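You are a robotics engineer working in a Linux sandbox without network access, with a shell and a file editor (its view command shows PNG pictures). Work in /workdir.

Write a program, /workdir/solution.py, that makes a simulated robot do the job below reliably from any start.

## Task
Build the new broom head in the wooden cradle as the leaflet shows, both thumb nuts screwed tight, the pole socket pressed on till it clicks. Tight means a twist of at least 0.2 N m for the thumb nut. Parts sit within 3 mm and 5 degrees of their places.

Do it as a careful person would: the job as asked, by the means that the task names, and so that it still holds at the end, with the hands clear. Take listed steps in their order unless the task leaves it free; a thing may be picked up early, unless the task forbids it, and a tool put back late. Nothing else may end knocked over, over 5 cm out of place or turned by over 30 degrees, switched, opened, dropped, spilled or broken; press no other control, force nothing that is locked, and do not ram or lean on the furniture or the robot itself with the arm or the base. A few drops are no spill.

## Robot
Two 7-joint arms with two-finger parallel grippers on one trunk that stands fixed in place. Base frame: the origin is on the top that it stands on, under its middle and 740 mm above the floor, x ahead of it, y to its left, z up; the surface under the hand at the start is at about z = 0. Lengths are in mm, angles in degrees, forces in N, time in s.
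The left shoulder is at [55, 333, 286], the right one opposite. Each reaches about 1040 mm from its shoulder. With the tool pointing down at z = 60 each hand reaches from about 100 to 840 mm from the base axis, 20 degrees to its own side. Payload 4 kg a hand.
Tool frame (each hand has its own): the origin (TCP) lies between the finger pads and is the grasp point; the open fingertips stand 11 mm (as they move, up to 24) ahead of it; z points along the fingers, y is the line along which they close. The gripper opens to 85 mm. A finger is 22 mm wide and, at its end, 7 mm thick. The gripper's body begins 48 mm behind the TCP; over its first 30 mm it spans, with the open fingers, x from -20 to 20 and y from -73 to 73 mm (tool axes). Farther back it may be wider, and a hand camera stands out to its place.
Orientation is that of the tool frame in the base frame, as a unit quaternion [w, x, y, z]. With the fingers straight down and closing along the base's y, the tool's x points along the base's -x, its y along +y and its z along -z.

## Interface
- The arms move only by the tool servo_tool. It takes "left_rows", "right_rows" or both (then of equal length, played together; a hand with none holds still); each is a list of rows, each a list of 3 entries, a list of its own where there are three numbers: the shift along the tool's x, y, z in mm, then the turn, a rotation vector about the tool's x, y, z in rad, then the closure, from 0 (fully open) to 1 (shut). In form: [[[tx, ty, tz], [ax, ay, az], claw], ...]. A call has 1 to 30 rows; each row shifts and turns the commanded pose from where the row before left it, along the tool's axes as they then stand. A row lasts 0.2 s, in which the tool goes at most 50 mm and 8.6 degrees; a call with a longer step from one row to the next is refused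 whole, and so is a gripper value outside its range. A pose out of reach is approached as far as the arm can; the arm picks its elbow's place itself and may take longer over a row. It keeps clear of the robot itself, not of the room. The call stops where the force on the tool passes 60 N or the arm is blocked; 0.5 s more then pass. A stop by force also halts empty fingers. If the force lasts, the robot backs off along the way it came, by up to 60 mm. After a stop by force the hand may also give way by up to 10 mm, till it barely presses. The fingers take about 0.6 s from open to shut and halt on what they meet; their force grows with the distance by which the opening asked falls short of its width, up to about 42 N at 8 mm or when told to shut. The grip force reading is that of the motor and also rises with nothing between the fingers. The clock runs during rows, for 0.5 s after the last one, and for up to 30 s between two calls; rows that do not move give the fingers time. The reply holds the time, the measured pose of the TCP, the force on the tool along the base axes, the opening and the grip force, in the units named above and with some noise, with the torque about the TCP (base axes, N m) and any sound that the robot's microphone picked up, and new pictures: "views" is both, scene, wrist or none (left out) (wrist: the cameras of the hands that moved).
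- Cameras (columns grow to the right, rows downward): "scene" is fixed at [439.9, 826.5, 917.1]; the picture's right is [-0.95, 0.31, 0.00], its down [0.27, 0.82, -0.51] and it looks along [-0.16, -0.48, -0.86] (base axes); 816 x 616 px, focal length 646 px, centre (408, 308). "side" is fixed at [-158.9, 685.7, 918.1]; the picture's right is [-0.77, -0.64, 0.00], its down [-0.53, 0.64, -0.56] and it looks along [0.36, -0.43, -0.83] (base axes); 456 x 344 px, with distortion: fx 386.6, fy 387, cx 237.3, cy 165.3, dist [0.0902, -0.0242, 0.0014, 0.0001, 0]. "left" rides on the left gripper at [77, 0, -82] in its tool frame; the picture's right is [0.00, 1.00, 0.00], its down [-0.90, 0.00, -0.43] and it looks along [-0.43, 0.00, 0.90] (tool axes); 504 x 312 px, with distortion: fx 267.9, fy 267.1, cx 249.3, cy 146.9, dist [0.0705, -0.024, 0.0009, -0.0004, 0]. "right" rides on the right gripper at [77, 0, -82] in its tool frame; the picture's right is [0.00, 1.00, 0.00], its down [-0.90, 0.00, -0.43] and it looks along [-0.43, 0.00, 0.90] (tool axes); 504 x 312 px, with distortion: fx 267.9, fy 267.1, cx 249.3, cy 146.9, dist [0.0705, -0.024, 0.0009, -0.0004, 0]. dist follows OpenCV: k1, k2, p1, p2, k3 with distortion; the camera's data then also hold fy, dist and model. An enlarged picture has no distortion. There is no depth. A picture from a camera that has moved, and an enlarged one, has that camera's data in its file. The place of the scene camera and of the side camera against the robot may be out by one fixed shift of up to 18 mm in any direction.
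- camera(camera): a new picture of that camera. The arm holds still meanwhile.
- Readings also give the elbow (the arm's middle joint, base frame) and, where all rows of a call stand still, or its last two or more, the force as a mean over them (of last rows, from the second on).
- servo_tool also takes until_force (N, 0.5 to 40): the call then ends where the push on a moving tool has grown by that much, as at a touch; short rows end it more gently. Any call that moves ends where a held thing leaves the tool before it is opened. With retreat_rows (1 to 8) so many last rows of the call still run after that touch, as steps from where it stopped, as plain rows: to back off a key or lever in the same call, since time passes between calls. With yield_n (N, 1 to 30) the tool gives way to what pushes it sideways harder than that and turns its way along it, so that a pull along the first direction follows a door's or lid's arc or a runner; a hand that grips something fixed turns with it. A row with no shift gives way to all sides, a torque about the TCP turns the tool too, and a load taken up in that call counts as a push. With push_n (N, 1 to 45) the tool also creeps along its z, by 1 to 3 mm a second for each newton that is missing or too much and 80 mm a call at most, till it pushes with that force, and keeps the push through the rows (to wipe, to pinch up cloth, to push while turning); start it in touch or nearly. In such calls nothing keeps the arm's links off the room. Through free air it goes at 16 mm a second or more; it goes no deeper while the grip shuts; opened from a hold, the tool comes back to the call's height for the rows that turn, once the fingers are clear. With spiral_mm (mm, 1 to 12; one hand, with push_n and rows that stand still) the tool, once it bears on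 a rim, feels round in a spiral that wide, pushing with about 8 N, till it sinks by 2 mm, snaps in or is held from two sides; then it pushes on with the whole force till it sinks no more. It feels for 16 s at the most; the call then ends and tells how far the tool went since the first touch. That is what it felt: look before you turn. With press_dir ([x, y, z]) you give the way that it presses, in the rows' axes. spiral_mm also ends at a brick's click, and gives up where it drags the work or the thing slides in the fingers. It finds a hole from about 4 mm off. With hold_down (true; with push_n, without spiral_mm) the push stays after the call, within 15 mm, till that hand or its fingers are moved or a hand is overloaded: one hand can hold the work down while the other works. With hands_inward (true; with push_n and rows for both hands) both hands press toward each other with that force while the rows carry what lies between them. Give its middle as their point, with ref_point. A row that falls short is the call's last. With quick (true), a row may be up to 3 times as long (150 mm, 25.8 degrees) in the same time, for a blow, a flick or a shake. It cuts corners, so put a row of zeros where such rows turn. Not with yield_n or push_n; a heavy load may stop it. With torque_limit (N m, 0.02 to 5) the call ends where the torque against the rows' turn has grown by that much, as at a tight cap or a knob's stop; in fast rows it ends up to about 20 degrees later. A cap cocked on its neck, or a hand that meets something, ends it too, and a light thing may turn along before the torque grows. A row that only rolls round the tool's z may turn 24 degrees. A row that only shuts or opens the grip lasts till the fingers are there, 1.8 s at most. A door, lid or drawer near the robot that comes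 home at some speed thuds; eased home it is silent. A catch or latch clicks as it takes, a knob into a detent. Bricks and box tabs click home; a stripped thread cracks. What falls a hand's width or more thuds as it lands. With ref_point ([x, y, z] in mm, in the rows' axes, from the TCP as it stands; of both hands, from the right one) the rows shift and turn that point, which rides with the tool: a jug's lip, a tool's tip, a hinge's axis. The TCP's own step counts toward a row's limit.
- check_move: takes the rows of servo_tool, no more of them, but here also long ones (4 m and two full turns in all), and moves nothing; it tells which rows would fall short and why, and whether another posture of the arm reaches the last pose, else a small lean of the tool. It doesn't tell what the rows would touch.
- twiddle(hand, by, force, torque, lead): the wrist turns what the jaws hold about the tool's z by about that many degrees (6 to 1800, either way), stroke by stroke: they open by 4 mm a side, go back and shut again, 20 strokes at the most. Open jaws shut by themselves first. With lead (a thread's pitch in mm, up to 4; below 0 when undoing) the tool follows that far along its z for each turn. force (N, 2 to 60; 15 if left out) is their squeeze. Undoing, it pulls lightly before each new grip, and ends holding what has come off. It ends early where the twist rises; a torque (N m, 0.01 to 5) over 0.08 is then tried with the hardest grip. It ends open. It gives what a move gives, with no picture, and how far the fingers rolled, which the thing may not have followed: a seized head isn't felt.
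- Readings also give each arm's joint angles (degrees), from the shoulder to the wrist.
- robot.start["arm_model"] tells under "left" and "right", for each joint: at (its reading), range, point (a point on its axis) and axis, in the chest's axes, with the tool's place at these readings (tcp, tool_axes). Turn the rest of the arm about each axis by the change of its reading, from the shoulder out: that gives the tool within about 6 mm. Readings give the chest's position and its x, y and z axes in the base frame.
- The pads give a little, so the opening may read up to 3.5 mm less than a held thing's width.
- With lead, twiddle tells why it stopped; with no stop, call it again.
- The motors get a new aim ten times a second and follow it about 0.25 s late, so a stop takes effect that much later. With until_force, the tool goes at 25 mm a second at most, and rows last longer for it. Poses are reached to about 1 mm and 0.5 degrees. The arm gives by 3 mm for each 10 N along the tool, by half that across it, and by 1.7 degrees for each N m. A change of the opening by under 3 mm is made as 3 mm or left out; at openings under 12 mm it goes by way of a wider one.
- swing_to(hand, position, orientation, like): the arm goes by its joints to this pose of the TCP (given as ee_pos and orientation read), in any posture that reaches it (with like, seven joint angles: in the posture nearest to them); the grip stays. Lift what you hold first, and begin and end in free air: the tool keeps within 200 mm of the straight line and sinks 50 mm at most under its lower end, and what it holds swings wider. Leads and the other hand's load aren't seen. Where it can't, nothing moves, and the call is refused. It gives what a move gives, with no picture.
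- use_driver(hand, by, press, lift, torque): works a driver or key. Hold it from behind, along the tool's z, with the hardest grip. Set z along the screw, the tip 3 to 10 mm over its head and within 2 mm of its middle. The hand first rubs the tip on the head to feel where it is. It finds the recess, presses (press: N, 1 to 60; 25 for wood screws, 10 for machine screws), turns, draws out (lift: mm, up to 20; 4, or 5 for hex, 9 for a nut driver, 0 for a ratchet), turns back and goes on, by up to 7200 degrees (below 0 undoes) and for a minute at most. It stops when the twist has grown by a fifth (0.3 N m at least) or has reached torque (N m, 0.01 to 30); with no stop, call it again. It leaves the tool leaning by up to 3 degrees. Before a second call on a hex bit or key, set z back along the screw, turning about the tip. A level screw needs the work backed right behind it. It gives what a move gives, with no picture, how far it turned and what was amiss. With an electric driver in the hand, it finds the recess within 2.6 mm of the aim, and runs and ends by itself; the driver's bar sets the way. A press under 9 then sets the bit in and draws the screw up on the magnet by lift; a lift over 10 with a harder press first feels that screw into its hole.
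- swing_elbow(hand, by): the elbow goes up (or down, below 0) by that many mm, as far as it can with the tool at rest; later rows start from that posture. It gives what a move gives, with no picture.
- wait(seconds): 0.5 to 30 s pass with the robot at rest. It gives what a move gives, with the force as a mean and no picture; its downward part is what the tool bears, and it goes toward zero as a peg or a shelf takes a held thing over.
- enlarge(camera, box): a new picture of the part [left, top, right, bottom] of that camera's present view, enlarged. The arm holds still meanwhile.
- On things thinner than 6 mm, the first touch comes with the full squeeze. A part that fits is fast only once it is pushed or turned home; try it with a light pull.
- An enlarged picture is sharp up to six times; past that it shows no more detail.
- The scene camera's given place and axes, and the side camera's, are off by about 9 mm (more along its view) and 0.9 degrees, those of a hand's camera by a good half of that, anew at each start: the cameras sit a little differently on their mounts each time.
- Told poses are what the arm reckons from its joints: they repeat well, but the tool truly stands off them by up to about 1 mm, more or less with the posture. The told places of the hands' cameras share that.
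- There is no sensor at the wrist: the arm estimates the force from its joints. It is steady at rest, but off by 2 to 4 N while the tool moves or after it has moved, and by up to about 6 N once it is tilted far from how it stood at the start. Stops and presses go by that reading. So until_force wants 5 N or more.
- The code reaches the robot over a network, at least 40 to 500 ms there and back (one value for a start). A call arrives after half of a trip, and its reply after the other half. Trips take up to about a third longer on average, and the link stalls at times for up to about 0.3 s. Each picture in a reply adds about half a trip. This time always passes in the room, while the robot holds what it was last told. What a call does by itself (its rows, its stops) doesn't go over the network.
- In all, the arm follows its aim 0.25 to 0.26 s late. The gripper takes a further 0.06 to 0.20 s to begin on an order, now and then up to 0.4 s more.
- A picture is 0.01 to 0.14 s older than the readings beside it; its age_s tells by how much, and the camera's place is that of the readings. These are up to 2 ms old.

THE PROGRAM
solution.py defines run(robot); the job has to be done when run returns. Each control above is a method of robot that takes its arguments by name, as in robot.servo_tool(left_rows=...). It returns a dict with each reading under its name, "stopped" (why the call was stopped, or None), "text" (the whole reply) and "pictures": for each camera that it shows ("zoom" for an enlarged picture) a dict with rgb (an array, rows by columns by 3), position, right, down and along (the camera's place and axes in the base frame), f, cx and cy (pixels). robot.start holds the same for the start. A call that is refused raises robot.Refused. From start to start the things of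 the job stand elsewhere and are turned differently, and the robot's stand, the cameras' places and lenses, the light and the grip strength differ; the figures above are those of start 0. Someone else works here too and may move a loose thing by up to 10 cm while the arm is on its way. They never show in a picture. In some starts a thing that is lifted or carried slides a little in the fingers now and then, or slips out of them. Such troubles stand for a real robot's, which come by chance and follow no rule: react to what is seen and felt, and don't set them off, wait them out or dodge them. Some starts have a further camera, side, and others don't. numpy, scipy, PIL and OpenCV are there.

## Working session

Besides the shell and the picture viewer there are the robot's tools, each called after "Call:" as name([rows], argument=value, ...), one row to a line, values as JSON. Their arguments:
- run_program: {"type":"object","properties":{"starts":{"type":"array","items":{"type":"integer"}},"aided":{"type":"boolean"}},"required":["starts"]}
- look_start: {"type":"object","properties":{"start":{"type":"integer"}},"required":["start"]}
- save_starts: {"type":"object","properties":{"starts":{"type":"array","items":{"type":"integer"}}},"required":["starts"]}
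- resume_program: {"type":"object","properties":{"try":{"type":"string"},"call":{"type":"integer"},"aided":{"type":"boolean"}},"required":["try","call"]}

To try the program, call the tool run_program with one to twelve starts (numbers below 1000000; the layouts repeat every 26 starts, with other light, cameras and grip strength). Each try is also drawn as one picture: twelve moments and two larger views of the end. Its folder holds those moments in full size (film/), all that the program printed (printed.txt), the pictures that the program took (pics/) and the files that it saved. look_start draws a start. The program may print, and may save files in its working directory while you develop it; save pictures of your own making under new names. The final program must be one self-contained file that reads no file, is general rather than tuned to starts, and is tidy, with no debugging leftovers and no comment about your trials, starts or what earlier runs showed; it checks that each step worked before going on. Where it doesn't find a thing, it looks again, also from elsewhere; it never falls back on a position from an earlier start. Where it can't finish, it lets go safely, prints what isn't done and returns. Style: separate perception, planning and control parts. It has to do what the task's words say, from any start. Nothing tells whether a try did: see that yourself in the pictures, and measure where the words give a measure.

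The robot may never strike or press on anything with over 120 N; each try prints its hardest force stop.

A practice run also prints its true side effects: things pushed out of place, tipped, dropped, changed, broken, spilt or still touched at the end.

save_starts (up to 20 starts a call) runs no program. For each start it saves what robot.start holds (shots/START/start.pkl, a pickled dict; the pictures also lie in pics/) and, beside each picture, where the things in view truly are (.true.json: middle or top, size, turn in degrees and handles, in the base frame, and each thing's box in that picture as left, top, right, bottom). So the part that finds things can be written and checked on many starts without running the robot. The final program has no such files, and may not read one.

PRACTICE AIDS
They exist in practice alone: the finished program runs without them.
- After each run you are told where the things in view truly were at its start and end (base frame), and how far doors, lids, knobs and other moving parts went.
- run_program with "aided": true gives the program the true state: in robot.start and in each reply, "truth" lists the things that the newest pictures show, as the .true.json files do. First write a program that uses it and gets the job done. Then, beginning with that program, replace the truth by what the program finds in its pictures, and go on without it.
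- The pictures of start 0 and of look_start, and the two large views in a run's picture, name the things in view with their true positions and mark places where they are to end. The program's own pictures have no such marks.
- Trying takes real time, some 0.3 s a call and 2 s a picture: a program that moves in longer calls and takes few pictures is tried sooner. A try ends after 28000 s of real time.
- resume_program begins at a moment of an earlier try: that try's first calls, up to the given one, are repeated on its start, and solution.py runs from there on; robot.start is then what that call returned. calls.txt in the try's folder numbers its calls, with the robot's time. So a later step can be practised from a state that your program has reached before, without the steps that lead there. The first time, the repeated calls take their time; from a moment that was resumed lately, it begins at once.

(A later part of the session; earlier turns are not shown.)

```bash
cd /workdir; cat src/35*
```

```text
# ---- Grasps

LOOK_BACK = 125.0
DOWN = turn("x", 180)
# How far a part has to be above its seat to be free of it.
SEAT_DEPTH = {"frame": 8, "strip": 67, "block": 67, "cover": 37, "nut": 6, "socket": 6}
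# The rolls at which a fallen round part may be set down in between, so as to turn it over.
TURNING_ROLLS = {"nut": [90], "socket": [0]}
MEETING_POINTS = [(400, 0, 340), (400, 130, 340), (400, -130, 340), (350, 0, 450)]


class Grasp(NamedTuple):
    """The tool's pose on a part, the part's width there, and whether the part can be seated from it."""
    cost: float
    pose: np.ndarray
    width: float
    seating: bool

    @property
    def balls(self):
        return hand_balls(opening_for(self.width))


class Reach(NamedTuple):
    """How a hand gets to a part: its grasp, and the posture in which it first stands back from it."""
    cost: float
    hand: str
    grasp: Grasp
    joints: np.ndarray


def opening_for(width):
    return min(width + 16, 85.0)


def closing_directions(thing, grip):
    """The lines along which the fingers may close on a thing as it lies."""
    axis = thing.pose[:3, 2]
    if thing.kind not in ROUND:
        lines = [thing.pose[:3, :3] @ grip.closing]
    elif abs(axis[2]) > 0.7:
        lines = [thing.pose[:3, :3] @ turn("z", heading)[:3, 0] for heading in range(0, 180, 30)]
    else:
        lines = [Rotation.from_rotvec(axis * roll, degrees=True).apply(unit(np.cross(axis, UPWARD)))
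                 for roll in (0, -12, 12, -24, 24)]
    return [side * line for line in lines for side in SIDES if abs(line[2]) < 0.8]


def slant(direction):
    """The angle of a direction from straight down."""
    return np.degrees(np.arccos(np.clip(-direction[2], -1, 1)))


def tip_corners(width):
    """The outer corners of the fingertips, opened for this width, about the middle between them."""
    return np.array([(x, side * (opening_for(width) / 2 + 7), 0) for x in (-11, 11) for side in SIDES])


def deepest(thing, grip, tips, supports):
    """How far the fingertips can go on from a pose without meeting the table, the thing or what it lies on."""
    depths = np.arange(12, -4, -0.5)
    corners = carry(tips, tip_corners(grip.width) + depths[:, None, None] * UPWARD)
    free = corners[..., 2] > (1.8 if thing.fallen else 2.5)
    free &= carry(inverse(thing.pose), corners)[..., 2] > grip.floor
    for support in supports:
        free &= support.shape.distance(carry(inverse(support.pose), corners)) > 2.5
    half = grip.width / 2 + 1.5
    pads = np.array(list(itertools.product((-11, 0, 11), (-half, half), range(-40, 1, 2))))
    for depth in depths[free.all(1)]:
        if thing.shape.distance(carry(inverse(thing.pose) @ tips @ shift(z=depth), pads)).min() > 0:
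            return depth
    return None


def grasps(thing, grips, supports=(), most_slant=65):
    """The ways to hold a thing as it lies by these grips."""
    found = []
    for grip in grips:
        for across, tilt, offset in itertools.product(closing_directions(thing, grip), range(-180, 180, 15),
                                                      grip.offsets):
            ahead = unit(np.cross(across, -UPWARD))
            tips = (pose_of(np.c_[ahead, across, np.cross(ahead, across)], carry(thing.pose, grip.point))
                    @ turn("y", tilt) @ shift(offset))
            depth = deepest(thing, grip, tips, supports) if slant(tips[:3, 2]) < most_slant else None
            if depth is None:
                continue
            pose = inverse(thing.pose) @ tips @ shift(z=depth - fingertip(grip.width))
            if (thing.shape.distance(carry(pose, WRIST_BALLS[:, :3])) > WRIST_BALLS[:, 3]).all():
                cost = grip.cost + (slant(tips[:3, 2]) / 22) ** 2 + (across[2] / 0.25) ** 2
                cost += (max(3 - depth, 0) / 3) ** 2 + (offset / 8) ** 2
                found.append(Grasp(cost, pose, grip.width, np.isfinite(grip.floor)))
    return found


def hands_apart(first, second):
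    """The gap between two hands on one part."""
    return gap_between(*(carry_balls(grasp.pose[None], grasp.balls)[0] for grasp in (first, second))).min()


@functools.cache
def grasps_aloft(kind):
    """The ways to hold a part that hangs in the air: those that can seat it, and further ones."""
    aloft = Thing(kind, shift(z=500))
    further = [grasp._replace(cost=8.0, seating=False) for grasp in grasps(aloft, RESCUE_GRIPS[kind], most_slant=181)]
    return grasps(aloft, GRIPS[kind], most_slant=35), further


def neighbours(thing, world, reach):
    points = carry(thing.pose, thing.shape.points[::3])
    return [other for other in world.besides(thing) if other.kind not in ("leaflet", "carton")
            and other.shape.distance(carry(inverse(other.pose), points)).min() < reach]


def lift_way(thing, world):
    """The shifts that raise a thing over what stands round it, drawing it out first where that hangs over it."""
    near, points = neighbours(thing, world, 45), carry(thing.pose, thing.shape.points[::3])
    level = max([0.0] + [other.corners[:, 2].max() for other in near]) + 25
    rise = max(level - thing.corners[:, 2].min(), 40) * UPWARD

    def gap(way):
        moved = points + np.concatenate([np.linspace(first, last, 16) for first, last in way])[:, None]
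        return min([0.0] + [other.shape.distance(carry(inverse(other.pose), moved)).min() for other in near])

    if thing.fallen:
        allowed = gap([(0 * rise, 0 * rise)]) - 1.5
        for distance, heading in [(0, 0), *itertools.product(range(15, 91, 15), range(0, 360, 45))]:
            out = distance * turn("z", heading)[:3, 0] + 2 * UPWARD
            if gap([(2 * UPWARD, out), (out, out + rise)]) > allowed:
                return [2 * UPWARD, out, out + rise][0 if distance else 2:]
    return [rise]


def seat_variants(kind, seat):
    """The poses in which a part fills a seat."""
    return [seat @ turn("z", heading) for heading in range(0, 360, 30 if kind in ROUND else 180)]


def hover(kind, tool):
    """The tool's pose high over a seat, from where the part is lined up."""
    return raised(tool, SEAT_DEPTH[kind] + (30 if kind == "cover" else 50))


def landing_slant(tool, width):
    """The slant of a hand that sets a part down; infinite where it is too flat or its fingers meet the table."""
    tips = carry(tool @ shift(z=fingertip(width)), tip_corners(width))
    return slant(tool[:3, 2]) if slant(tool[:3, 2]) < 70 and tips[:, 2].min() > 0.5 else np.inf


def landing_postures(planner, hand, kind, tool, width, surroundings):
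    """Costs and joint angles, at the hover pose, of the postures that can put a part down at this tool pose."""
    lean = landing_slant(tool, width)
    if np.isinf(lean):
        return np.zeros(0), np.zeros((0, 7))
    poses = [hover(kind, tool), tool, tool @ shift(z=-LOOK_BACK)]
    costs, joints = planner.postures(hand, poses, hand_balls(opening_for(width)), surroundings)
    return costs + (lean / 22) ** 2, joints


def free_spots(thing, world):
    """Yields places on the table with room for a thing and a hand, the best first."""
    spots = np.array(list(itertools.product(range(280, 481, 40), range(-480, 481, 40), [20])), float)
    room = np.min([other.shape.distance(carry(inverse(other.pose), spots)) - 0.4 * other.shape.high[2]
                   for other in world.besides(thing)], 0)
    room = np.minimum.reduce([room, world.back - spots[:, 0] - 100, world.left - spots[:, 1] - 100,
                              spots[:, 1] - world.right - 100])
    room -= np.linalg.norm(thing.shape.high - thing.shape.low) / 2
    for _ in range(4):
        x, y, _ = spots[(np.minimum(room, 120) - 0.1 * np.linalg.norm(spots - thing.middle, axis=1)).argmax()]
        yield x, y
        room[np.linalg.norm(spots[:, :2] - (x, y), axis=1) < 120] = -np.inf


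def stagings(thing, world):
    """Yields poses on the table in which a thing may be set down in between."""
    rolls = [ROLLS[thing.kind][0]] if thing.kind not in IN_HOLDER else []
    rolls += TURNING_ROLLS.get(thing.kind, []) if thing.fallen else []
    for (x, y), heading, roll in itertools.product(free_spots(thing, world), (-90, -135, -45, 180, 0, 135, 45), rolls):
        yield rest_pose(thing.kind, x, y, heading, roll)


def meetings(grasp_of):
    """Poses of a part in which the two hands on it reach in from their own sides."""
    left, right = (carry(grasp_of[hand].pose, [(0, 0, 0), (0, 0, -300)]) for hand in HANDS)
    spin = Rotation.align_vectors([ACROSS], [left[1] - right[1]])[0].as_matrix()
    centred = pose_of(spin, -spin @ (left[0] + right[0]) / 2)
    return [shift(*point) @ turn("y", roll) @ centred for point in MEETING_POINTS for roll in range(0, 360, 30)]


class Plan(NamedTuple):
    """How a part is picked up, and where it is taken next: to its seat, the other hand or a staging place."""
    reach: Reach
    route: str
    goals: list


class Handling:
    """Plans how the hands take one part to its seat."""

    def __init__(self, planner, thing, seat, riders=()):
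        self.planner, self.thing, self.seats = planner, thing, seat_variants(thing.kind, seat)
        self.surroundings = {hand: planner.surroundings(hand, [thing, *riders]) for hand in HANDS}
        self.landing_costs = {}

    def landing_cost(self, hand, grasp, goals):
        keys = []
        for goal in goals:
            tool = goal @ grasp.pose
            keys.append((hand, *np.round(tool * [5, 5, 5, 0.2]).flat))
            if keys[-1] not in self.landing_costs:
                costs, _ = landing_postures(self.planner, hand, self.thing.kind, tool, grasp.width,
                                            self.surroundings[hand])
                self.landing_costs[keys[-1]] = costs.min(initial=np.inf)
        return min(self.landing_costs[key] for key in keys)

    def reach(self, hand, grasp, pose, surroundings, lift=()):
        """The easiest way for a hand to get to the part in this pose and to lift it."""
        tool = pose @ grasp.pose
        poses = [tool @ shift(z=-LOOK_BACK), tool, *(shift(*step) @ tool for step in lift)]
        costs, joints = self.planner.postures(hand, poses, grasp.balls, surroundings)
        return Reach(grasp.cost + costs.min(), hand, grasp, joints[costs.argmin()]) if len(costs) else UNREACHABLE

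    def pick(self, thing, least_onward, onward, hand_costs):
        """The easiest pick of the part as it lies, given a lower bound and the cost of going on from a grasp."""
        world, best = self.planner.world, UNREACHABLE
        rescue, supports = (RESCUE_GRIPS[thing.kind], neighbours(thing, world, 5)) if thing.fallen else ([], [])
        options = [(grasp.cost + least_onward(grasp), grasp)
                   for grasp in grasps(thing, GRIPS[thing.kind] + rescue, supports)]
        lift = lift_way(thing, world)
        for (least, grasp), hand in itertools.product(sorted(options, key=lambda option: option[0])[:240], HANDS):
            if least >= best.cost:
                break
            reach = self.reach(hand, grasp, thing.pose, self.surroundings[hand], lift)
            if reach.cost + least - grasp.cost < best.cost:
                best = easiest([best, reach._replace(cost=reach.cost + hand_costs[hand] + onward(hand, grasp))])
        return best

    def pick_for(self, thing, goals, hand_costs):
        """The easiest pick from which one hand can set the part down in one of the goal poses."""
        def least_onward(grasp):
            if goals is self.seats and not grasp.seating:
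                return np.inf
            return (min(landing_slant(goal @ grasp.pose, grasp.width) for goal in goals) / 22) ** 2

        return self.pick(thing, least_onward, lambda hand, grasp: self.landing_cost(hand, grasp, goals), hand_costs)

    def second_grasps(self, taker, first):
        """Grasps for the taker, clear of the first: those that seat the part, or else that leave room for one."""
        def clear_of(grasp, options):
            gaps = [(hands_apart(grasp, option), option) for option in options]
            return [option._replace(cost=option.cost + 6 * max(1 - gap / 30, 0) ** 2) for gap, option in gaps if gap > 12]

        def seating_after(grasp, hand):
            costed = [option._replace(cost=option.cost + self.landing_cost(hand, option, self.seats))
                      for option in clear_of(grasp, seating)]
            return sorted((option for option in costed if np.isfinite(option.cost)), key=lambda option: option.cost)

        seating, further = grasps_aloft(self.thing.kind)
        return (seating_after(first, taker)
                or sorted((relay._replace(cost=relay.cost + last.cost) for relay in clear_of(first, further)
                           for last in seating_after(relay, other_hand(taker))[:1]), key=lambda option: option.cost))[:4]

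    def takeover(self, taker, options, pose, giver_joints, giver_width):
        """The easiest way for a hand to get to the part as the other one holds it."""
        surroundings = self.planner.surroundings(taker, [self.thing], giver_joints, giver_width)
        return easiest(self.reach(taker, grasp, pose, surroundings) for grasp in options)

    def meeting(self, giver, first):
        """The cost of handing the part over, and the giver's tool pose and posture for it."""
        taker, best = other_hand(giver), (np.inf, None, None)
        for second in self.second_grasps(taker, first):
            if second.cost > best[0] - 2 or not (second.seating or np.isfinite(self.meeting(taker, second)[0])):
                continue
            for pose in meetings({giver: first, taker: second}):
                tool = pose @ first.pose
                costs, joints = self.planner.postures(giver, [tool, tool @ shift(z=-LOOK_BACK)], first.balls,
                                                      self.surroundings[giver], least_gap=10)
                if costs.min(initial=np.inf) + second.cost < best[0]:
                    posture = joints[costs.argmin()]
                    cost = costs.min() + self.takeover(taker, [second], pose, posture, first.width).cost
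                    best = (cost, tool, posture) if cost < best[0] else best
        return best

    def by_way_of_table(self, hand_costs, limit):
        """A plan to set the part down where it can be picked for its seat at a cost under the limit, or None."""
        for pose in stagings(self.thing, self.planner.world):
            goals, staged = seat_variants(self.thing.kind, pose), Thing(self.thing.kind, pose)
            there, staged.fallen = self.pick_for(self.thing, goals, hand_costs), self.thing.fallen
            if there.hand and self.pick_for(staged, self.seats, dict.fromkeys(HANDS, 0)).cost < limit:
                return Plan(there, "table", goals)
        return None

    def by_way_of_other_hand(self, hand_costs, limit):
        """A plan to hand the part over at a cost under the limit, or None."""
        def least_onward(grasp):
            return min((second.cost + 3 for hand in HANDS for second in self.second_grasps(hand, grasp)),
                       default=np.inf)

        reach = self.pick(self.thing, least_onward, lambda hand, grasp: self.meeting(hand, grasp)[0], hand_costs)
        return Plan(reach, "other hand", self.seats) if reach.cost < limit else None

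    def plan(self, hand_costs):
        """The plan for the part as it lies: straight to its seat unless a way round is much easier."""
        thing = self.thing
        direct = Plan(self.pick_for(thing, self.seats, hand_costs), "seat", self.seats)
        limit = direct.reach.cost - 6
        if limit < (20 if thing.fallen else 10) or not self.pick(thing, lambda _: 0, lambda *_: 0, hand_costs).hand:
            return direct
        return (self.by_way_of_table(hand_costs, min(limit, 20 if thing.fallen else 13))
                or thing.fallen and self.by_way_of_other_hand(hand_costs, limit) or direct)


UNREACHABLE = Reach(np.inf, None, None, None)


def easiest(reaches):
    return min(reaches, key=lambda reach: reach.cost, default=UNREACHABLE)


def plan_upright(planner, thing, height, width, hand_costs):
    """The hand, tool pose and posture for working on a seated thing from straight above, with room to turn."""
    options = []
    tools = [shift(*thing.pose[:3, 3]) @ shift(z=height) @ turn("z", heading) @ DOWN for heading in range(0, 360, 30)]
    for hand in HANDS:
        surroundings = planner.surroundings(hand, [thing])
        crowding = max(0.0, planner.WANTED_GAP - planner.hand_gap(hand, tools, hand_balls(width), surroundings))
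        for tool in tools:
            costs, joints = planner.postures(hand, [tool @ shift(z=-LOOK_BACK), tool], hand_balls(width), surroundings)
            if len(costs):
                costs = costs + hand_costs[hand] + crowding / 3 + (joints[:, 6] / 90) ** 2
                options.append((costs.min(), hand, tool, joints[costs.argmin()]))
    if not options:
        raise NoWay(f"no hand can get over the {thing.kind}")
    return min(options, key=lambda option: option[0])[1:]
```

```bash
cd /workdir; cat src/60*
```

```text
# ======================================================================================
# The job
# ======================================================================================

NUT_TORQUE = 0.4
ATTEMPTS = 12


class Builder:
    """Puts the broom head together, part by part."""

    def __init__(self, robot):
        self.world = World(robot.start)
        self.rig = Rig(robot, self.world)
        self.scout = Scout(self.rig, self.world)
        self.hand = HANDS[0]
        self.thing = None  # the part being worked on
        self.held = None  # its pose in the tool frame
        self.to_do = [(kind, place) for kind, (_, places) in SEATS.items() for place in places]

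    @property
    def arm(self):
        return self.rig.arms[self.hand]

    def base_of(self, kind):
        return self.world.all(SEATS[kind][0])[0]

    def seat(self, kind, place):
        return self.base_of(kind).pose @ shift(*place)

    def hand_costs(self):
        return {hand: 0.0 if hand == self.hand else 0.7 for hand in HANDS}

    # ---- Taking and setting down

    def face(self, hand, tool, joints):
        """Brings an open hand to where it looks at the part from behind a tool pose."""
        self.rig.park(other_hand(hand))
        self.rig.arms[hand].grip(85)
        self.rig.travel(hand, [(tool @ shift(z=-LOOK_BACK), joints)])

    def approach(self, reach):
        """Comes up to the part, looking from afar and from near; False where it has to be planned anew."""
        thing, known, self.hand = self.thing, self.thing.pose, reach.hand
        self.face(reach.hand, known @ reach.grasp.pose, reach.joints)
        for back in (55, LOOK_BACK, None):
            seen = self.scout.inspect(self.hand, thing)
            if seen and max(difference(known, thing.pose)) > 12:
                return False
            if seen and back != 55:
                return True
            if not seen and back != LOOK_BACK:
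                raise Trouble(f"the {thing.kind} is not where it was")
            self.arm.move(thing.pose @ reach.grasp.pose @ shift(z=-back))

    def close_on(self, thing, reach):
        """Grips the part in front of a hand, which becomes the working one."""
        arm, grasp = self.rig.arms[reach.hand], reach.grasp
        tool = thing.pose @ grasp.pose
        arm.closure = closure_for(opening_for(grasp.width))
        arm.move(tool @ shift(z=-45), rest=2)
        arm.move(tool @ shift(z=-30), speed=40)
        if arm.home_in(tool, speed=25, until_force=10)["stopped"]:
            raise Trouble(f"the fingers met something on their way to the {thing.kind}")
        arm.grip(0)
        if abs(arm.width - grasp.width) > 3.5 or arm.width < 1.5:
            raise Trouble(f"the fingers did not close on the {thing.kind}")
        self.hand, arm.held_width = reach.hand, arm.width
        self.held = motion(step_of(inverse(arm.measured) @ tool) * (1, 0, 1, 0, 1, 0)) @ inverse(grasp.pose)

    def pick(self, reach):
        """Takes and lifts the part in front of the hand."""
        self.close_on(self.thing, reach)
        self.thing.origins.append(self.thing.pose)
        self.lift(lift_way(self.thing, self.world))

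    def lift(self, way):
        """Raises the held part by the shifts of a way, gently at first."""
        arm, start = self.arm, self.arm.aim
        for step in way:
            gentle = start[:3, 3] + step - arm.aim[:3, 3]
            arm.move(shift(*gentle * min(1, 35 / np.linalg.norm(gentle))) @ arm.aim, speed=50)
            if np.linalg.norm(gentle) > 35:
                arm.move(shift(*step) @ start)
        self.thing.pose = arm.aim @ self.held

    def lift_clear(self):
        self.thing.pose = self.arm.aim @ self.held
        self.lift(lift_way(self.thing, self.world)[-1:] * UPWARD)

    def carry(self, goals):
        """Swings the held part to the first goal (tool pose, joint angles) there is a way to; returns its index."""
        thing, balls = self.thing, self.thing.shape.balls()
        self.world.things.remove(thing)
        self.rig.loads[self.hand] = np.c_[carry(self.held, balls[:, :3]), balls[:, 3]]
        try:
            return self.rig.travel(self.hand, goals)
        finally:
            thing.pose = self.arm.measured @ self.held
            self.world.things.append(thing)
            self.rig.loads[self.hand] = np.zeros((0, 4))

    def carry_over(self, goals):
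        """Takes the held part over the easiest of the goal poses, and returns that one."""
        arm, kind, options = self.arm, self.thing.kind, []
        surroundings = self.rig.surroundings(self.hand, [self.thing])
        for goal in goals:
            tool = goal @ inverse(self.held)
            costs, joints = landing_postures(self.rig.planner, self.hand, kind, tool, arm.width, surroundings)
            if len(costs):
                costs = costs + np.abs(joints - arm.joints).max(1) / 120
                options.append((costs.min(), goal, hover(kind, tool), joints[costs.argmin()]))
        options.sort(key=lambda option: option[0])
        return options[self.carry([option[2:] for option in options])][1]

    def hand_over(self, handling, grasp):
        """Passes the held part to the other hand, and returns that one's grasp."""
        giver, taker, thing = self.arm, self.rig.arms[other_hand(self.hand)], self.thing
        _, tool, joints = handling.meeting(giver.hand, grasp._replace(pose=inverse(self.held)))
        self.carry([] if tool is None else [(tool, joints)])
        if not self.measure_hold():
            raise Trouble(f"the {thing.kind} was not seen in the fingers")
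        options = handling.second_grasps(taker.hand, grasp._replace(pose=inverse(self.held)))
        reach = handling.takeover(taker.hand, options, thing.pose, giver.joints, giver.width)
        if not reach.hand:
            raise NoWay(f"the other hand cannot get at the {thing.kind}")
        self.face(taker.hand, thing.pose @ reach.grasp.pose, reach.joints)
        try:
            self.close_on(thing, reach)
        finally:
            idle = self.rig.arms[other_hand(self.hand)]
            idle.release()
            self.rig.park(idle.hand)
        return reach.grasp

    def lower(self, goal, feel):
        """Lowers the held part till it bears, feeling round where it meets a rim; returns its height over the goal."""
        arm, depth, tool = self.arm, SEAT_DEPTH[self.thing.kind], goal @ inverse(self.held)
        arm.move(raised(tool, depth + 22))
        arm.move(raised(tool, depth + 5), speed=25, until_force=8)
        height, before = arm.touch_down(tool), np.inf
        while feel and 2.5 < height < before - 2:
            arm.feel_round()
            height, before = arm.touch_down(shift(*(arm.measured - tool)[:2, 3]) @ tool), height
        self.thing.pose = arm.measured @ self.held
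        return height

    def measure_hold(self, base=None):
        """Learns from the other hand's camera how the part now sits in the fingers; False where that sees nothing."""
        self.thing.pose = self.arm.measured @ self.held
        seen = self.scout.watch(self.hand, self.thing, base)
        self.held = inverse(self.arm.measured) @ self.thing.pose
        return seen

    def insert(self, goal):
        """Brings the held part into its seat. Where it stops off its level, the other hand looks why."""
        thing, base = self.thing, self.base_of(self.thing.kind)
        on_base, press_fit = inverse(base.pose) @ goal, thing.kind == "socket"
        for _ in range(3):
            if thing.kind != "frame":
                self.scout.line_up(self.hand, base)
            goal = base.pose @ on_base
            height = self.lower(goal, feel=True)
            if height < 2.5 and (press_fit or height > -2.5):
                return
            seen = self.measure_hold(base)
            self.rig.park(other_hand(self.hand))
            if thing.sits_in(goal) if seen else press_fit:
                return
            self.lift_clear()
        raise Trouble(f"the {thing.kind} did not go into its place")

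    def set_down(self, goal):
        """Sets the held part down away from the broom head."""
        self.lower(goal, feel=goal[2, 3] > 3 and goal[2, 2] > 0.9)
        self.thing.pose[2, 3] = goal[2, 3]

    def let_go(self):
        """Frees the working hand: what it holds goes back to where it was taken from, or else straight down."""
        if self.arm.held_width:
            try:
                self.rig.park(other_hand(self.hand))
                self.lift_clear()
                self.set_down(self.carry_over(self.thing.origins))
            except Dropped:
                pass
            except Trouble:
                self.arm.touch_down(raised(self.arm.measured, -self.thing.corners[:, 2].min()))
        if self.arm.closure:
            self.arm.release(70)

    def choose(self, kind, place):
        """The handling and the plan for the loose part that is easiest to take to a place."""
        for thing in self.world.loose(kind):
            if kind == "socket" and not thing.examined:
                self.thing = thing
                if not self.scout.tell_ends(nearest_hand(thing), thing):
                    raise Trouble(f"the {kind} is not where it was")
                thing.examined = True
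        handlings = [Handling(self.rig.planner, thing, self.seat(kind, place)) for thing in self.world.loose(kind)]
        plans = [(handling, handling.plan(self.hand_costs())) for handling in handlings]
        if not any(plan.reach.hand for _, plan in plans):
            raise NoWay(f"no {kind} was found that a hand can take")
        return min(plans, key=lambda pair: pair[1].reach.cost)

    def bring(self, kind, place):
        """One go at taking a loose part to its place, or to somewhere from which that is easier."""
        handling, (reach, route, goals) = self.choose(kind, place)
        self.thing = handling.thing
        if not self.approach(reach):
            return
        self.pick(reach)
        if route == "table":
            self.set_down(self.carry_over(goals))
            self.arm.release()
            if self.thing.fallen:
                self.find_again(kind, self.thing.middle, anyhow=True)
            return
        if route == "other hand":
            grasp = self.hand_over(handling, reach.grasp)
            if not (grasp.seating or self.hand_over(handling, grasp).seating):
                raise Trouble(f"no hand got a fit grip on the {kind}")
        self.insert(self.carry_over(goals))
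        self.arm.release()
        if not self.scout.examine(self.hand, self.thing):
            raise Trouble(f"the {kind} is not where it was let go")
        self.note_seat(self.thing)
        if not self.thing.seated:
            raise Trouble(f"the {kind} does not sit in its place")

    def note_seat(self, thing):
        """Marks a part as seated if it was seen in one of its places."""
        for seat in [self.seat(thing.kind, place) for place in SEATS[thing.kind][1]]:
            if thing.sits_in(seat):
                thing.seated = True
                if thing.kind not in ROUND:
                    thing.level(seat[2, 3])

    def find_again(self, kind, point, anyhow):
        """Looks for the part being worked on: as it stood at the start, or else however it may lie."""
        likely = [self.seat(kind, place) for place in SEATS[kind][1] if not self.occupant(kind, place)]
        if anyhow and self.thing in self.world.loose(kind):
            self.world.things.remove(self.thing)
            likely += [self.thing.pose, *self.thing.origins]
        else:
            self.scout.search(self.hand, point)
        if self.scout.missing(kind):
            thing = self.scout.find_fallen(self.hand, kind, point, likely)
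            if thing:
                self.note_seat(thing)

    # ---- Screwing and pressing

    def get_over(self, height, width):
        """Brings a hand straight over the seated part, and returns its pose at this height on the part."""
        self.hand, tool, joints = plan_upright(self.rig.planner, self.thing, height, width, self.hand_costs())
        self.face(self.hand, tool, joints)
        if self.thing.kind == "nut" and not self.scout.inspect(self.hand, self.thing):
            raise Trouble("the nut is not on its stud")
        tool[:2, 3] = self.thing.pose[:2, 3]
        self.arm.closure = closure_for(width)
        self.arm.move(raised(tool, 35), rest=2)
        self.arm.move(raised(tool, 22), speed=40)
        return tool

    def tighten(self):
        """Screws the nut down till the twist rises to the torque."""
        tool = self.get_over(27, 42)
        if self.arm.home_in(tool, speed=25, until_force=10)["stopped"]:
            raise Trouble("the fingers met something on their way to the nut")
        for _ in range(5):
            reason = self.arm.screw(1800, NUT_TORQUE, 1)["stopped"]
            if reason:
                break
        if "torque asked" not in (reason or ""):
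            raise Trouble("the nut did not get tight")

    def press(self):
        """Presses the socket down with the shut fingers, harder and harder till it clicks."""
        tool = self.get_over(60 + fingertip(0), 0)
        arm = self.arm
        arm.touch_down(tool)
        if not any("heard: snap" in arm.move(arm.aim, rest=10, push_n=force)["text"] for force in (25, 45)):
            arm.move(raised(arm.aim, -3), speed=5, rest=3)
        arm.move(raised(arm.measured, 40))

    def fasten(self, place):
        """Screws or presses the seated part home, and looks whether it got there."""
        thing = self.thing
        (self.tighten if thing.kind == "nut" else self.press)()
        self.arm.release()
        home = raised(self.seat(thing.kind, place), -HOME_TRAVEL[thing.kind])
        if not self.scout.examine(self.hand, thing) or thing.off_level(home) > SEATED:
            raise Trouble(f"the {thing.kind} was not seen to be home")

    # ---- Putting things right

    def reseat(self, frame, seat, riders):
        """Lifts the head a little and sets it into the cradle."""
        handling = Handling(self.rig.planner, frame, seat, riders)
        goal = min(handling.seats, key=lambda variant: difference(variant, frame.pose)[1])
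        reach = handling.pick_for(frame, [goal], self.hand_costs())
        if not reach.hand:
            raise NoWay("no hand can get at the head")
        self.hand = reach.hand
        self.face(reach.hand, frame.pose @ reach.grasp.pose, reach.joints)
        try:
            self.close_on(frame, reach)
            self.arm.move(raised(self.arm.aim, 10), speed=25)
            self.arm.move(raised(goal @ inverse(self.held), 14), speed=25)
            self.arm.touch_down(goal @ inverse(self.held))
        finally:
            self.arm.release()
        return goal

    def check_head(self):
        """Looks whether what has been built lies level in the cradle, and sets it back where it has ridden up."""
        parts = [thing for thing in self.world.things if thing.seated]
        if not parts:
            return
        frame, seat = self.base_of("strip"), self.seat("frame", SEATS["frame"][1][0])
        top = next((part for part in parts if part.kind == "cover"), frame)
        places = [inverse(frame.pose) @ part.pose for part in parts]

        def put_head(pose):
            for part, place in zip(parts, places):
                part.pose = pose @ place

        for _ in range(3):
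            known = frame.pose
            if not self.scout.examine(self.hand, top):
                raise Trouble("the head is no longer in the cradle")
            put_head(top.pose @ inverse(places[parts.index(top)]))
            try:
                if frame.sits_in(seat):
                    return
                known = self.reseat(frame, seat, [part for part in parts if part.kind not in ROUND])
            finally:
                put_head(known)
        raise Trouble("the head does not lie level in the cradle")

    def recover(self, kind, trouble, anyhow):
        """After a trouble: frees the hands, checks the head and finds the part again."""
        thing = self.thing
        point = trouble.point if isinstance(trouble, Dropped) else (thing or self.base_of(kind)).middle
        self.let_go()
        self.check_head()
        if thing and thing.seated:
            thing.seated = False
            if self.scout.examine(self.hand, thing):
                self.note_seat(thing)
        if not (thing and thing.seated):
            self.find_again(kind, point, anyhow or bool(thing and (thing.origins or thing.fallen)))

    # ---- The whole job

    def occupant(self, kind, place):
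        """The part that is seated at a place, if any."""
        spot = self.seat(kind, place)[:2, 3]
        return next((thing for thing in self.world.all(kind)
                     if thing.seated and np.linalg.norm(thing.pose[:2, 3] - spot) < 10), None)

    def install(self, kind, place):
        """Fills one place, going on from what is then seen where a step does not work out."""
        self.thing, trouble, troubles = None, None, 0
        for _ in range(ATTEMPTS):
            try:
                if trouble:
                    self.recover(kind, trouble, anyhow=troubles % 2 == 0)
                trouble = None
                if not self.occupant(kind, place):
                    self.bring(kind, place)
                if self.occupant(kind, place):
                    self.thing = self.occupant(kind, place)
                    if kind in HOME_TRAVEL:
                        self.fasten(place)
                    return
            except Trouble as error:
                trouble, troubles = error, troubles + 1
        raise trouble or Trouble(f"the {kind} could not be brought to its place")

    def build(self):
        self.scout.survey()
        while self.to_do:
            self.install(*self.to_do[0])
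            self.to_do.pop(0)
        self.check_head()

    def stand_back(self):
        """Lets go of anything that is held and takes both hands away, as far as that can be done safely."""
        for step in (self.let_go, lambda: self.rig.park(self.hand), lambda: self.rig.park(other_hand(self.hand))):
            try:
                step()
            except Trouble as trouble:
                print(f"While standing back: {trouble}.")


def run(robot):
    builder = Builder(robot)
    try:
        builder.build()
        print("The broom head is built.")
    except Exception as trouble:
        left = ", ".join(kind for kind, _ in builder.to_do) or "the last check of the head"
        print(f"Stopped because {trouble}. Not done: {left}.")
    builder.stand_back()
```

```bash
cd /workdir; cat src/50*; cat src/25*
```

```text
# ======================================================================================
# Looking round
# ======================================================================================

COUNTS = {"leaflet": 1, "carton": 1, "cradle": 1, "frame": 1, "cover": 1, "strip": 1, "block": 4, "socket": 1,
          "nut": 2}
# Stations (eye, target) for looking over the table; y counts toward the hand's own side.
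FIRST_STATIONS = [((340, 130, 520), (450, 100, 0)), ((340, 230, 520), (370, 490, 0)), ((400, 230, 500), (200, 260, 0))]
FURTHER_STATIONS = [((300, 20, 480), (200, 60, 0)), ((300, 330, 480), (520, 330, 0)), ((380, 280, 480), (230, 560, 0))]
LEAST_SUPPORT = 0.42
FALLEN_SUPPORT = 0.5


class Scout:
    """Takes the hand cameras round the table and keeps the world up to date."""

    def __init__(self, rig, world):
        self.rig, self.world = rig, world
        self.cameras = {hand: Camera() for hand in HANDS}

    def _view(self, hand, picture):
        arm, other = self.rig.arms[hand], self.rig.arms[other_hand(hand)]
        robot = np.r_[MAST_BALLS, self.rig.planner.body(hand, arm.joints)[:15],
                      self.rig.planner.body(other.hand, other.joints, other.width)] * (1, 1, 1, 0.9)
        if arm.measured[2, 3] > 265:
            self.cameras[hand].learn_cast(picture["rgb"])
        return View(picture, self.cameras[hand], arm.measured, arm.width, robot)

    def view(self, hand):
        return self._view(hand, self.rig.arms[hand].picture())

    def zoom(self, hand, whole, points, margin):
        """An enlarged view of points that show in the whole view just taken."""
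        box = whole.box_round(points, margin)
        if box[2] - box[0] > 0.8 * whole.size[0]:
            return whole
        return View(self.rig.arms[hand].picture(box), whole.camera, whole.tool, self.rig.arms[hand].width, whole.robot)

    def view_from(self, hand, poses, least_gap=12):
        """The view from the easiest of the tool poses in a list, or no view where none can be reached."""
        self.rig.park(other_hand(hand))
        try:
            self.rig.travel(hand, self.rig.ranked(hand, poses, least_gap))
        except NoWay:
            return []
        return [self.view(hand)]

    # ---- The whole table

    def overlook(self, stations, views):
        """Adds views from the stations to the given ones, and widens the known table by what they show."""
        for hand, side in zip(HANDS, (1, -1)):
            for station in stations:
                eye, target = np.multiply(station, (1, side, 1))
                views += self.view_from(hand, [camera_pose(eye, target, heading)
                                               for heading in (0, 25, -25, 155, 180, 205)])
            back, left, right = table_extent(views)
            self.world.back = max(self.world.back, back - 25)
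            self.world.left, self.world.right = max(self.world.left, left - 80), min(self.world.right, right + 80)
        return views

    def take_stock(self, views, bounds=None):
        """Adds the missing things that the views show, and returns the kinds that are still missing."""
        world = self.world
        for kind, count in COUNTS.items():
            known = [thing for thing in world.things if thing.kind in COUNTS]
            if len(world.all(kind)) < count:
                found = identify(kind, views, bounds or world.bounds(), known, count - len(world.all(kind)))
                world.things += found
                if found and kind + " holder" in SHAPES and not world.all(kind + " holder"):
                    world.things.append(holder_of(kind + " holder", found, views))
        return [kind for kind, count in COUNTS.items() if len(world.all(kind)) < count]

    def calibrate(self, hand, overviews):
        """Turns the hand over the empty cradle to learn how its camera sits, and returns the new views."""
        cradle, views = self.world.all("cradle")[0], []
        for heading, along, height in [(-135, 0, 250), (-45, 0, 160), (45, 0, 250), (135, 0, 160),
                                       (90, 70, 200), (-90, -70, 200)]:
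            for extra in (0, 60, 140):
                pose = cradle.pose @ shift(along, 0, height + extra) @ turn("z", heading) @ DOWN
                found = self.view_from(hand, [pose @ turn("x", lean) for lean in (0, -12, 12)])
                views += found
                if found:
                    break
        earlier = [view for view in overviews if view.camera is self.cameras[hand]]
        if calibrate(views + earlier, cradle, self.world.besides(cradle)) < 0.5:
            raise Trouble(f"the {hand} camera could not be calibrated on the cradle")
        return views

    def survey(self):
        """Finds all the things on the table and calibrates both cameras."""
        views = [self._view(hand, self.rig.robot.start["pictures"][hand]) for hand in HANDS]
        if self.take_stock(self.overlook(FIRST_STATIONS, views)):
            self.world.things = []
            self.take_stock(self.overlook(FURTHER_STATIONS, views))
        if not (self.world.all("cradle") and self.world.all("leaflet")):
            raise Trouble("the cradle and the leaflet were not both found")
        self.world.floor = 0.0
        for hand in HANDS[::-1]:
            views += self.calibrate(hand, views)
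        self.world.things = self.world.all("cradle")
        self.take_stock(views)

    # ---- Single things

    def _adopt(self, thing, seen):
        thing.score = seen.score
        if seen.score > LEAST_SUPPORT:
            thing.pose = seen.pose
        return seen.score > LEAST_SUPPORT

    def inspect(self, hand, thing):
        """Refines the place of a thing in front of the hand; False where it is not seen there."""
        close = self.zoom(hand, self.view(hand), thing.corners, 12)
        spread = [6, 6, 0, 0, 0, 0 if thing.kind in ROUND and abs(thing.pose[2, 2]) > 0.9 else 5]
        return self._adopt(thing, refine(thing, [close], spread, self.world.besides(thing)))

    def line_up(self, hand, base):
        """Refines the place of the part under the hand."""
        self._adopt(base, refine(base, [self.view(hand)], [3, 3, 0, 0, 0, 1], self.world.besides(base)))

    def look_round(self, hand, point, distance, lean, count, thing=None):
        """Yields up to count views of a point from well apart, the easiest first; the thing must show in them."""
        self.rig.park(other_hand(hand))
        other = self.rig.arms[other_hand(hand)]
        robot = np.r_[MAST_BALLS, self.rig.planner.body(other.hand, other.joints, other.width)]
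        eyes = {heading: point + distance * (turn("z", heading) @ turn("y", lean))[:3, 2]
                for heading in range(0, 360, 20)}
        if thing:
            shares = {heading: in_sight(thing, eye, self.world.besides(thing), robot) for heading, eye in eyes.items()}
            eyes = {heading: eye for heading, eye in eyes.items() if shares[heading] > 0.5 * max(shares.values())}
        for _ in range(count):
            poses = [camera_pose(eye, point, heading + roll) for heading, eye in eyes.items()
                     for roll in (0, 45, -45, 90, -90, 180)]
            for view in self.view_from(hand, poses, least_gap=22):
                side = unit((view.eye - point)[:2])
                eyes = {heading: eye for heading, eye in eyes.items() if unit((eye - point)[:2]) @ side < 0.3}
                yield view

    def side_views(self, hand, thing, distance, margin):
        """Enlarged views of a thing from two sides."""
        return [self.zoom(hand, whole, thing.corners, margin)
                for whole in self.look_round(hand, thing.middle, distance, 50, 2, thing)]

    def examine(self, hand, thing):
        """Measures the whole pose of a thing from two sides; False where it is not seen there."""
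        views, pivot = self.side_views(hand, thing, 280, 16), thing.pose @ shift(*thing.shape.middle)
        spread = [4, 4, 14, 5, 5, 0] if thing.kind in ROUND else [4, 4, 14, 7, 3, 2]
        return self._adopt(thing, refine(thing, views, spread, self.world.besides(thing), pivot))

    def tell_ends(self, hand, thing):
        """Finds out which way round a lying socket is."""
        views, others = self.side_views(hand, thing, 280, 12), self.world.besides(thing)
        turned = Thing(thing.kind, shift(*thing.middle) @ turn("z", 180) @ shift(*-thing.middle) @ thing.pose)
        return self._adopt(thing, max((refine(guess, views, [6, 6, 1, 0, 0, 6], others) for guess in (thing, turned)),
                                      key=lambda guess: guess.score))

    def watch(self, hand, thing, base=None):
        """Lets the other hand measure where a held thing is: against the part under it, where one is given."""
        views = self.side_views(other_hand(hand), thing, 360, 30)
        pads = self.rig.arms[hand].measured @ shift(z=12)
        seen = refine(thing, views, [10, 2, 12, 1, 8, 1], self.world.besides(thing), pads)
        seen_base = base and refine(base, views, [3, 3, 1, 0, 0, 1], self.world.besides(base, thing))
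        if base and seen_base.score > LEAST_SUPPORT:
            seen.pose = base.pose @ inverse(seen_base.pose) @ seen.pose
        return self._adopt(thing, seen)

    # ---- Things that are not where they were

    def missing(self, kind):
        return len(self.world.all(kind)) < COUNTS[kind]

    def search(self, hand, point):
        """Looks again round a point, and over the whole table if a loose thing is still missing then."""
        world = self.world
        views = list(self.look_round(hand, np.r_[point[:2], 0], 430, 20, 3))
        for kind in SEATS:
            doubted = [thing for thing in world.loose(kind)
                       if not thing.fallen and np.linalg.norm(thing.middle[:2] - point[:2]) < 200]
            world.things = world.besides(*doubted, *(world.all(kind + " holder") if doubted else []))
        if set(self.take_stock(views, world.bounds(point, 260))) & set(SEATS):
            self.take_stock(self.overlook(FIRST_STATIONS + FURTHER_STATIONS, views))

    def make_sure(self, guess):
        """Looks closely at where a fallen part seems to be, and returns it as it lies, or None."""
        hand, known, views = nearest_hand(guess), self.world.things, []
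        for whole in self.look_round(hand, guess.middle, 300, 45, 3, guess):
            views.append(self.zoom(hand, whole, guess.corners, 25))
        reach = np.linalg.norm(guess.shape.high - guess.shape.low) / 2 + 35
        guesses = find_anyhow(guess.kind, views, self.world.bounds(guess.middle, reach), known, [guess.pose])
        thing = pin_down([*guesses, guess], views, known)
        thing.fallen = thing.examined = True
        return thing if thing.score > FALLEN_SUPPORT else None

    def find_fallen(self, hand, kind, point, likely):
        """Seeks a part that may lie anyhow or in one of the likely poses: round a point, then over the whole table."""
        world = self.world
        views = list(self.look_round(hand, np.r_[point[:2], 30], 430, 35, 3))
        for reach in (260, np.inf):
            if np.isinf(reach):
                self.overlook(FIRST_STATIONS + FURTHER_STATIONS, views)
            guesses = find_anyhow(kind, views, world.bounds(point, reach), world.things, likely)
            for _ in range(3):
                thing = guesses and self.make_sure(guesses[0])
                if thing:
                    world.things.append(thing)
                    return thing
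                guesses = [guess for guess in guesses if np.linalg.norm(guess.middle - guesses[0].middle) > 50]
        return None


# ---- Seeking a part that may lie anyhow

VOXEL = 4.0
BRISTLE_TOP = 54.0
ALSO_PAINTED = {"green": ("block", "carton"), "orange": ("strip", "cradle", "strip holder", "block holder"),
                "blue": ("cover",), "grey": ("frame", "nut", "socket", "block"),
                "black": ("block", "nut", "strip holder", "block holder")}


class Space:
    """A grid over part of the table, telling where there is colour that the known things do not explain."""

    def __init__(self, views, bounds, known):
        self.views, self.known = views, known
        self.origin = np.array([bounds[0], bounds[2], -1.5 * VOXEL])
        axes = [np.arange(low, high, VOXEL) for low, high in zip(self.origin, (bounds[1], bounds[3], 190))]
        self.grid = np.stack(np.meshgrid(*axes, indexing="ij"), -1).astype(np.float32)
        self.gaps = {}
        for thing in known:
            local = carry(inverse(thing.pose), self.grid)
            near = np.maximum(thing.shape.low - local, local - thing.shape.high).max(-1) < 2 * VOXEL
            gap = self.gaps.setdefault(thing.kind, np.full(near.shape, np.inf, np.float32))
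            gap[near] = np.minimum(gap[near], thing.shape.distance(local[near]))
        self.gap = np.minimum.reduce([self.grid[..., 2], *self.gaps.values()])
        self.clearance = VOXEL * distance_transform_edt(self.gap > VOXEL / 2)

    def evidence(self, colour):
        """How surely each cell holds something unknown of this colour; below zero inside what is known."""
        points = self.grid.reshape(-1, self.grid.shape[2], 3)
        solid = np.minimum.reduce(list(self.gaps.values())).reshape(points.shape[:2]) < VOXEL / 2
        alike = np.any([(gap < 1.5 * VOXEL) & (kind in ALSO_PAINTED[colour]) for kind, gap in self.gaps.items()], 0)
        alike = alike.reshape(solid.shape)
        screens = [thing for thing in self.known if thing.kind in ("leaflet", "carton")]
        total, weight = 0.2, 0.7
        for view in self.views:
            pixels, depth = view.project(points), np.linalg.norm(points - view.eye, axis=-1)
            side = 1.3 * VOXEL * view.focal[0] / np.median(depth)
            cell = (np.clip(pixels, 0, view.size) // side).astype(int) @ (1, 1000)
            front, front_alike = np.full((2, cell.max() + 1), np.inf)
            np.minimum.at(front, cell[solid], depth[solid])
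            np.minimum.at(front_alike, cell[alike], depth[alike])
            rows = [slice(first, first + 30000) for first in range(0, len(pixels), 30000)]
            seen, free = (np.concatenate([view.sample(image, pixels[part]) for part in rows])
                          for image in (view.colour(colour), view.mask(screens)))
            share = free * (depth < front[cell] + 1.5 * VOXEL) * (1 - seen * (front_alike < front + VOXEL)[cell])
            total, weight = total + share * seen, weight + share
        evidence = ((total / weight) ** 2).reshape(self.gap.shape).astype(np.float32)
        return np.where(self.gap < -1.5, -0.3, evidence - 0.6 * gaussian_filter(evidence, (8, 8, 0)))

    def look_up(self, volume, points):
        index = np.clip(((points - self.origin) / VOXEL).round().astype(int), 0, np.subtract(volume.shape, 1))
        return volume[index[..., 0], index[..., 1], index[..., 2]]


class Seeker:
    """Rates and improves poses of a part by how well it covers its colours and rests on something."""

    def __init__(self, space, kind):
        self.space, self.shape = space, SHAPES[kind]
        self.random = np.random.default_rng(len(space.views))
        points = self.shape.points - 1.5 * unit(self.shape.first_normals + self.shape.second_normals)
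        points = self.random.permutation(points)[:90]
        dark = (points[:, 2] < BRISTLE_TOP) & (kind == "block")
        layers = [(space.evidence(colour), chosen) for colour, chosen in ((LOOKS[kind][0], ~dark), ("black", dark))
                  if chosen.any()]
        self.evidence, self.members = zip(*layers)
        self.volumes = self.evidence
        self.points = points - self.shape.middle

    def rate(self, spins, middles):
        placed = np.einsum("nij,kj->nki", spins, self.points) + middles[:, None]
        shares = [self.space.look_up(volume, placed[:, chosen]).mean(1)
                  for volume, chosen in zip(self.volumes, self.members)]
        return np.mean(shares, 0) - 0.02 * self.space.look_up(self.space.clearance, placed).min(1)

    def climb(self):
        """The poses that a random search ends at, from many starts; the best first."""
        random, radius = self.random, np.linalg.norm(self.points, axis=1).max()
        liking = np.maximum(gaussian_filter(self.evidence[0], 1), 0).ravel().astype(float) ** 6 + 1e-30
        spins = Rotation.random(20000, random_state=random).as_matrix()
        anchors = self.space.grid.reshape(-1, 3)[random.choice(len(liking), len(spins), p=liking / liking.sum())]
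        middles = anchors - np.einsum("nij,nj->ni", spins, random.choice(self.points[self.members[0]], len(spins)))
        for blur, count, step in ((2.0, 600, 10), (1.2, 300, 5), (0.6, 200, 2.5)):
            self.volumes = [gaussian_filter(volume, blur) for volume in self.evidence]
            scores = self.rate(spins, middles)
            kept = spread_out(middles, scores, radius, count // 4)[:count]
            spins, middles, scores = spins[kept], middles[kept], scores[kept]
            for _ in range(70):
                size = step * random.uniform(0.2, 1, (len(kept), 1))
                tried = Rotation.from_rotvec(size / radius * random.normal(size=middles.shape)).as_matrix() @ spins
                moved = middles + 0.6 * size * random.normal(size=middles.shape)
                rated = self.rate(tried, moved)
                better = rated > scores
                spins[better], middles[better], scores[better] = tried[better], moved[better], rated[better]
        return [pose_of(spins[i], middles[i]) @ shift(*-self.shape.middle) for i in np.argsort(-scores)]


def spread_out(places, scores, radius, most):
    """Indices by falling score, with no more than a number of them from any one spot."""
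    kept, spots = [], {}
    for index in np.argsort(-scores):
        spot = tuple(places[index, :2] // (2 * radius))
        spots[spot] = spots.get(spot, 0) + 1
        if spots[spot] <= most:
            kept.append(index)
    return kept


def alike(first, second):
    """Whether two poses of a part are much the same, as far as its symmetry lets one tell."""
    axes = np.abs((first.pose[:3, 0] * second.pose[:3, 0]).sum()), first.pose[:3, 2] @ second.pose[:3, 2]
    return (np.linalg.norm(first.middle - second.middle) < 7 and axes[1] > 0.975
            and (first.kind in ROUND or axes[0] > 0.975))


def loosely(kind, reach):
    """The spread for fitting a part whose points may be off by some mm in any way."""
    size = SHAPES[kind].high - SHAPES[kind].low
    return [reach] * 3 + [np.degrees(2 * reach / np.linalg.norm(size))] * 3


def find_anyhow(kind, views, bounds, known, likely):
    """Guesses of where and how a part lies, within the bounds or in one of the likely poses; the best first."""
    if not views:
        return []
    seeker, guesses = Seeker(Space(views, bounds, known), kind), []
    for pose in [*likely, *seeker.climb()]:
        guess = Thing(kind, pose)
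        guess.score = seeker.rate(pose[None, :3, :3], guess.middle[None])[0]
        near = [other for other in guesses if np.linalg.norm(other.middle - guess.middle) < 40]
        if guess.score > 0.02 and len(guesses) < 24 and len(near) < 8 and not any(alike(guess, each) for each in near):
            guesses.append(guess)
    for guess in guesses:
        guess.score = np.sqrt(guess.score) * fit(guess, views, loosely(kind, 4), known)
    return sorted(guesses, key=lambda guess: -guess.score)


def resting_like(thing):
    """The thing in each way that it could rest on the table, where it is and in line with it."""
    length = np.cross(UPWARD, thing.pose[:3, 2]) if thing.kind in ROUND else thing.pose[:3, 0]
    heading = np.degrees(np.arctan2(length[1], length[0]))
    return [Thing(thing.kind, rest_pose(thing.kind, *thing.middle[:2], heading + extra, roll))
            for roll in ROLLS[thing.kind] if roll or thing.kind not in IN_HOLDER
            for extra in ((0, 180) if roll % 180 else (0,))]


def pin_down(guesses, views, known):
    """Of some guesses of one part, their mirror images and the rests like them, the one best borne out."""
    kind, middle = guesses[0].kind, guesses[0].shape.middle
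    flipped = [Thing(kind, guess.pose @ shift(*middle) @ turn("x", 180) @ shift(*-middle))
               for guess in guesses[:3] if kind in ROUND]
    rivals = []
    for guess in guesses[:6] + flipped:
        fit(guess, views, loosely(kind, 4), known)
        guess.score = fit(guess, views, loosely(kind, 1.5), known, inner=True)
        rivals.append(guess)
    for guess in [rest for guess in guesses[:2] for rest in resting_like(guess)]:
        fit(guess, views, [8, 8, 0, 0, 0, loosely(kind, 6)[5]], known)
        guess.score = fit(guess, views, [1.5, 1.5, 0.3, 0, 0, 1.5], known, inner=True) + 0.03
        rivals.append(guess)
    return max(rivals, key=lambda guess: guess.score - 0.05 * sinks_in(guess, known))


def sinks_in(thing, known):
    """How far a thing would reach into the table or a solid part, beyond what a fit may be off."""
    points = carry(thing.pose, thing.shape.points)
    gaps = [other.shape.distance(carry(inverse(other.pose), points)).min()
            for other in known if other.kind != thing.kind + " holder" and SEATS[thing.kind][0] != other.kind]
    return max(0.0, -1.5 - min([points[:, 2].min(), *gaps]))
```

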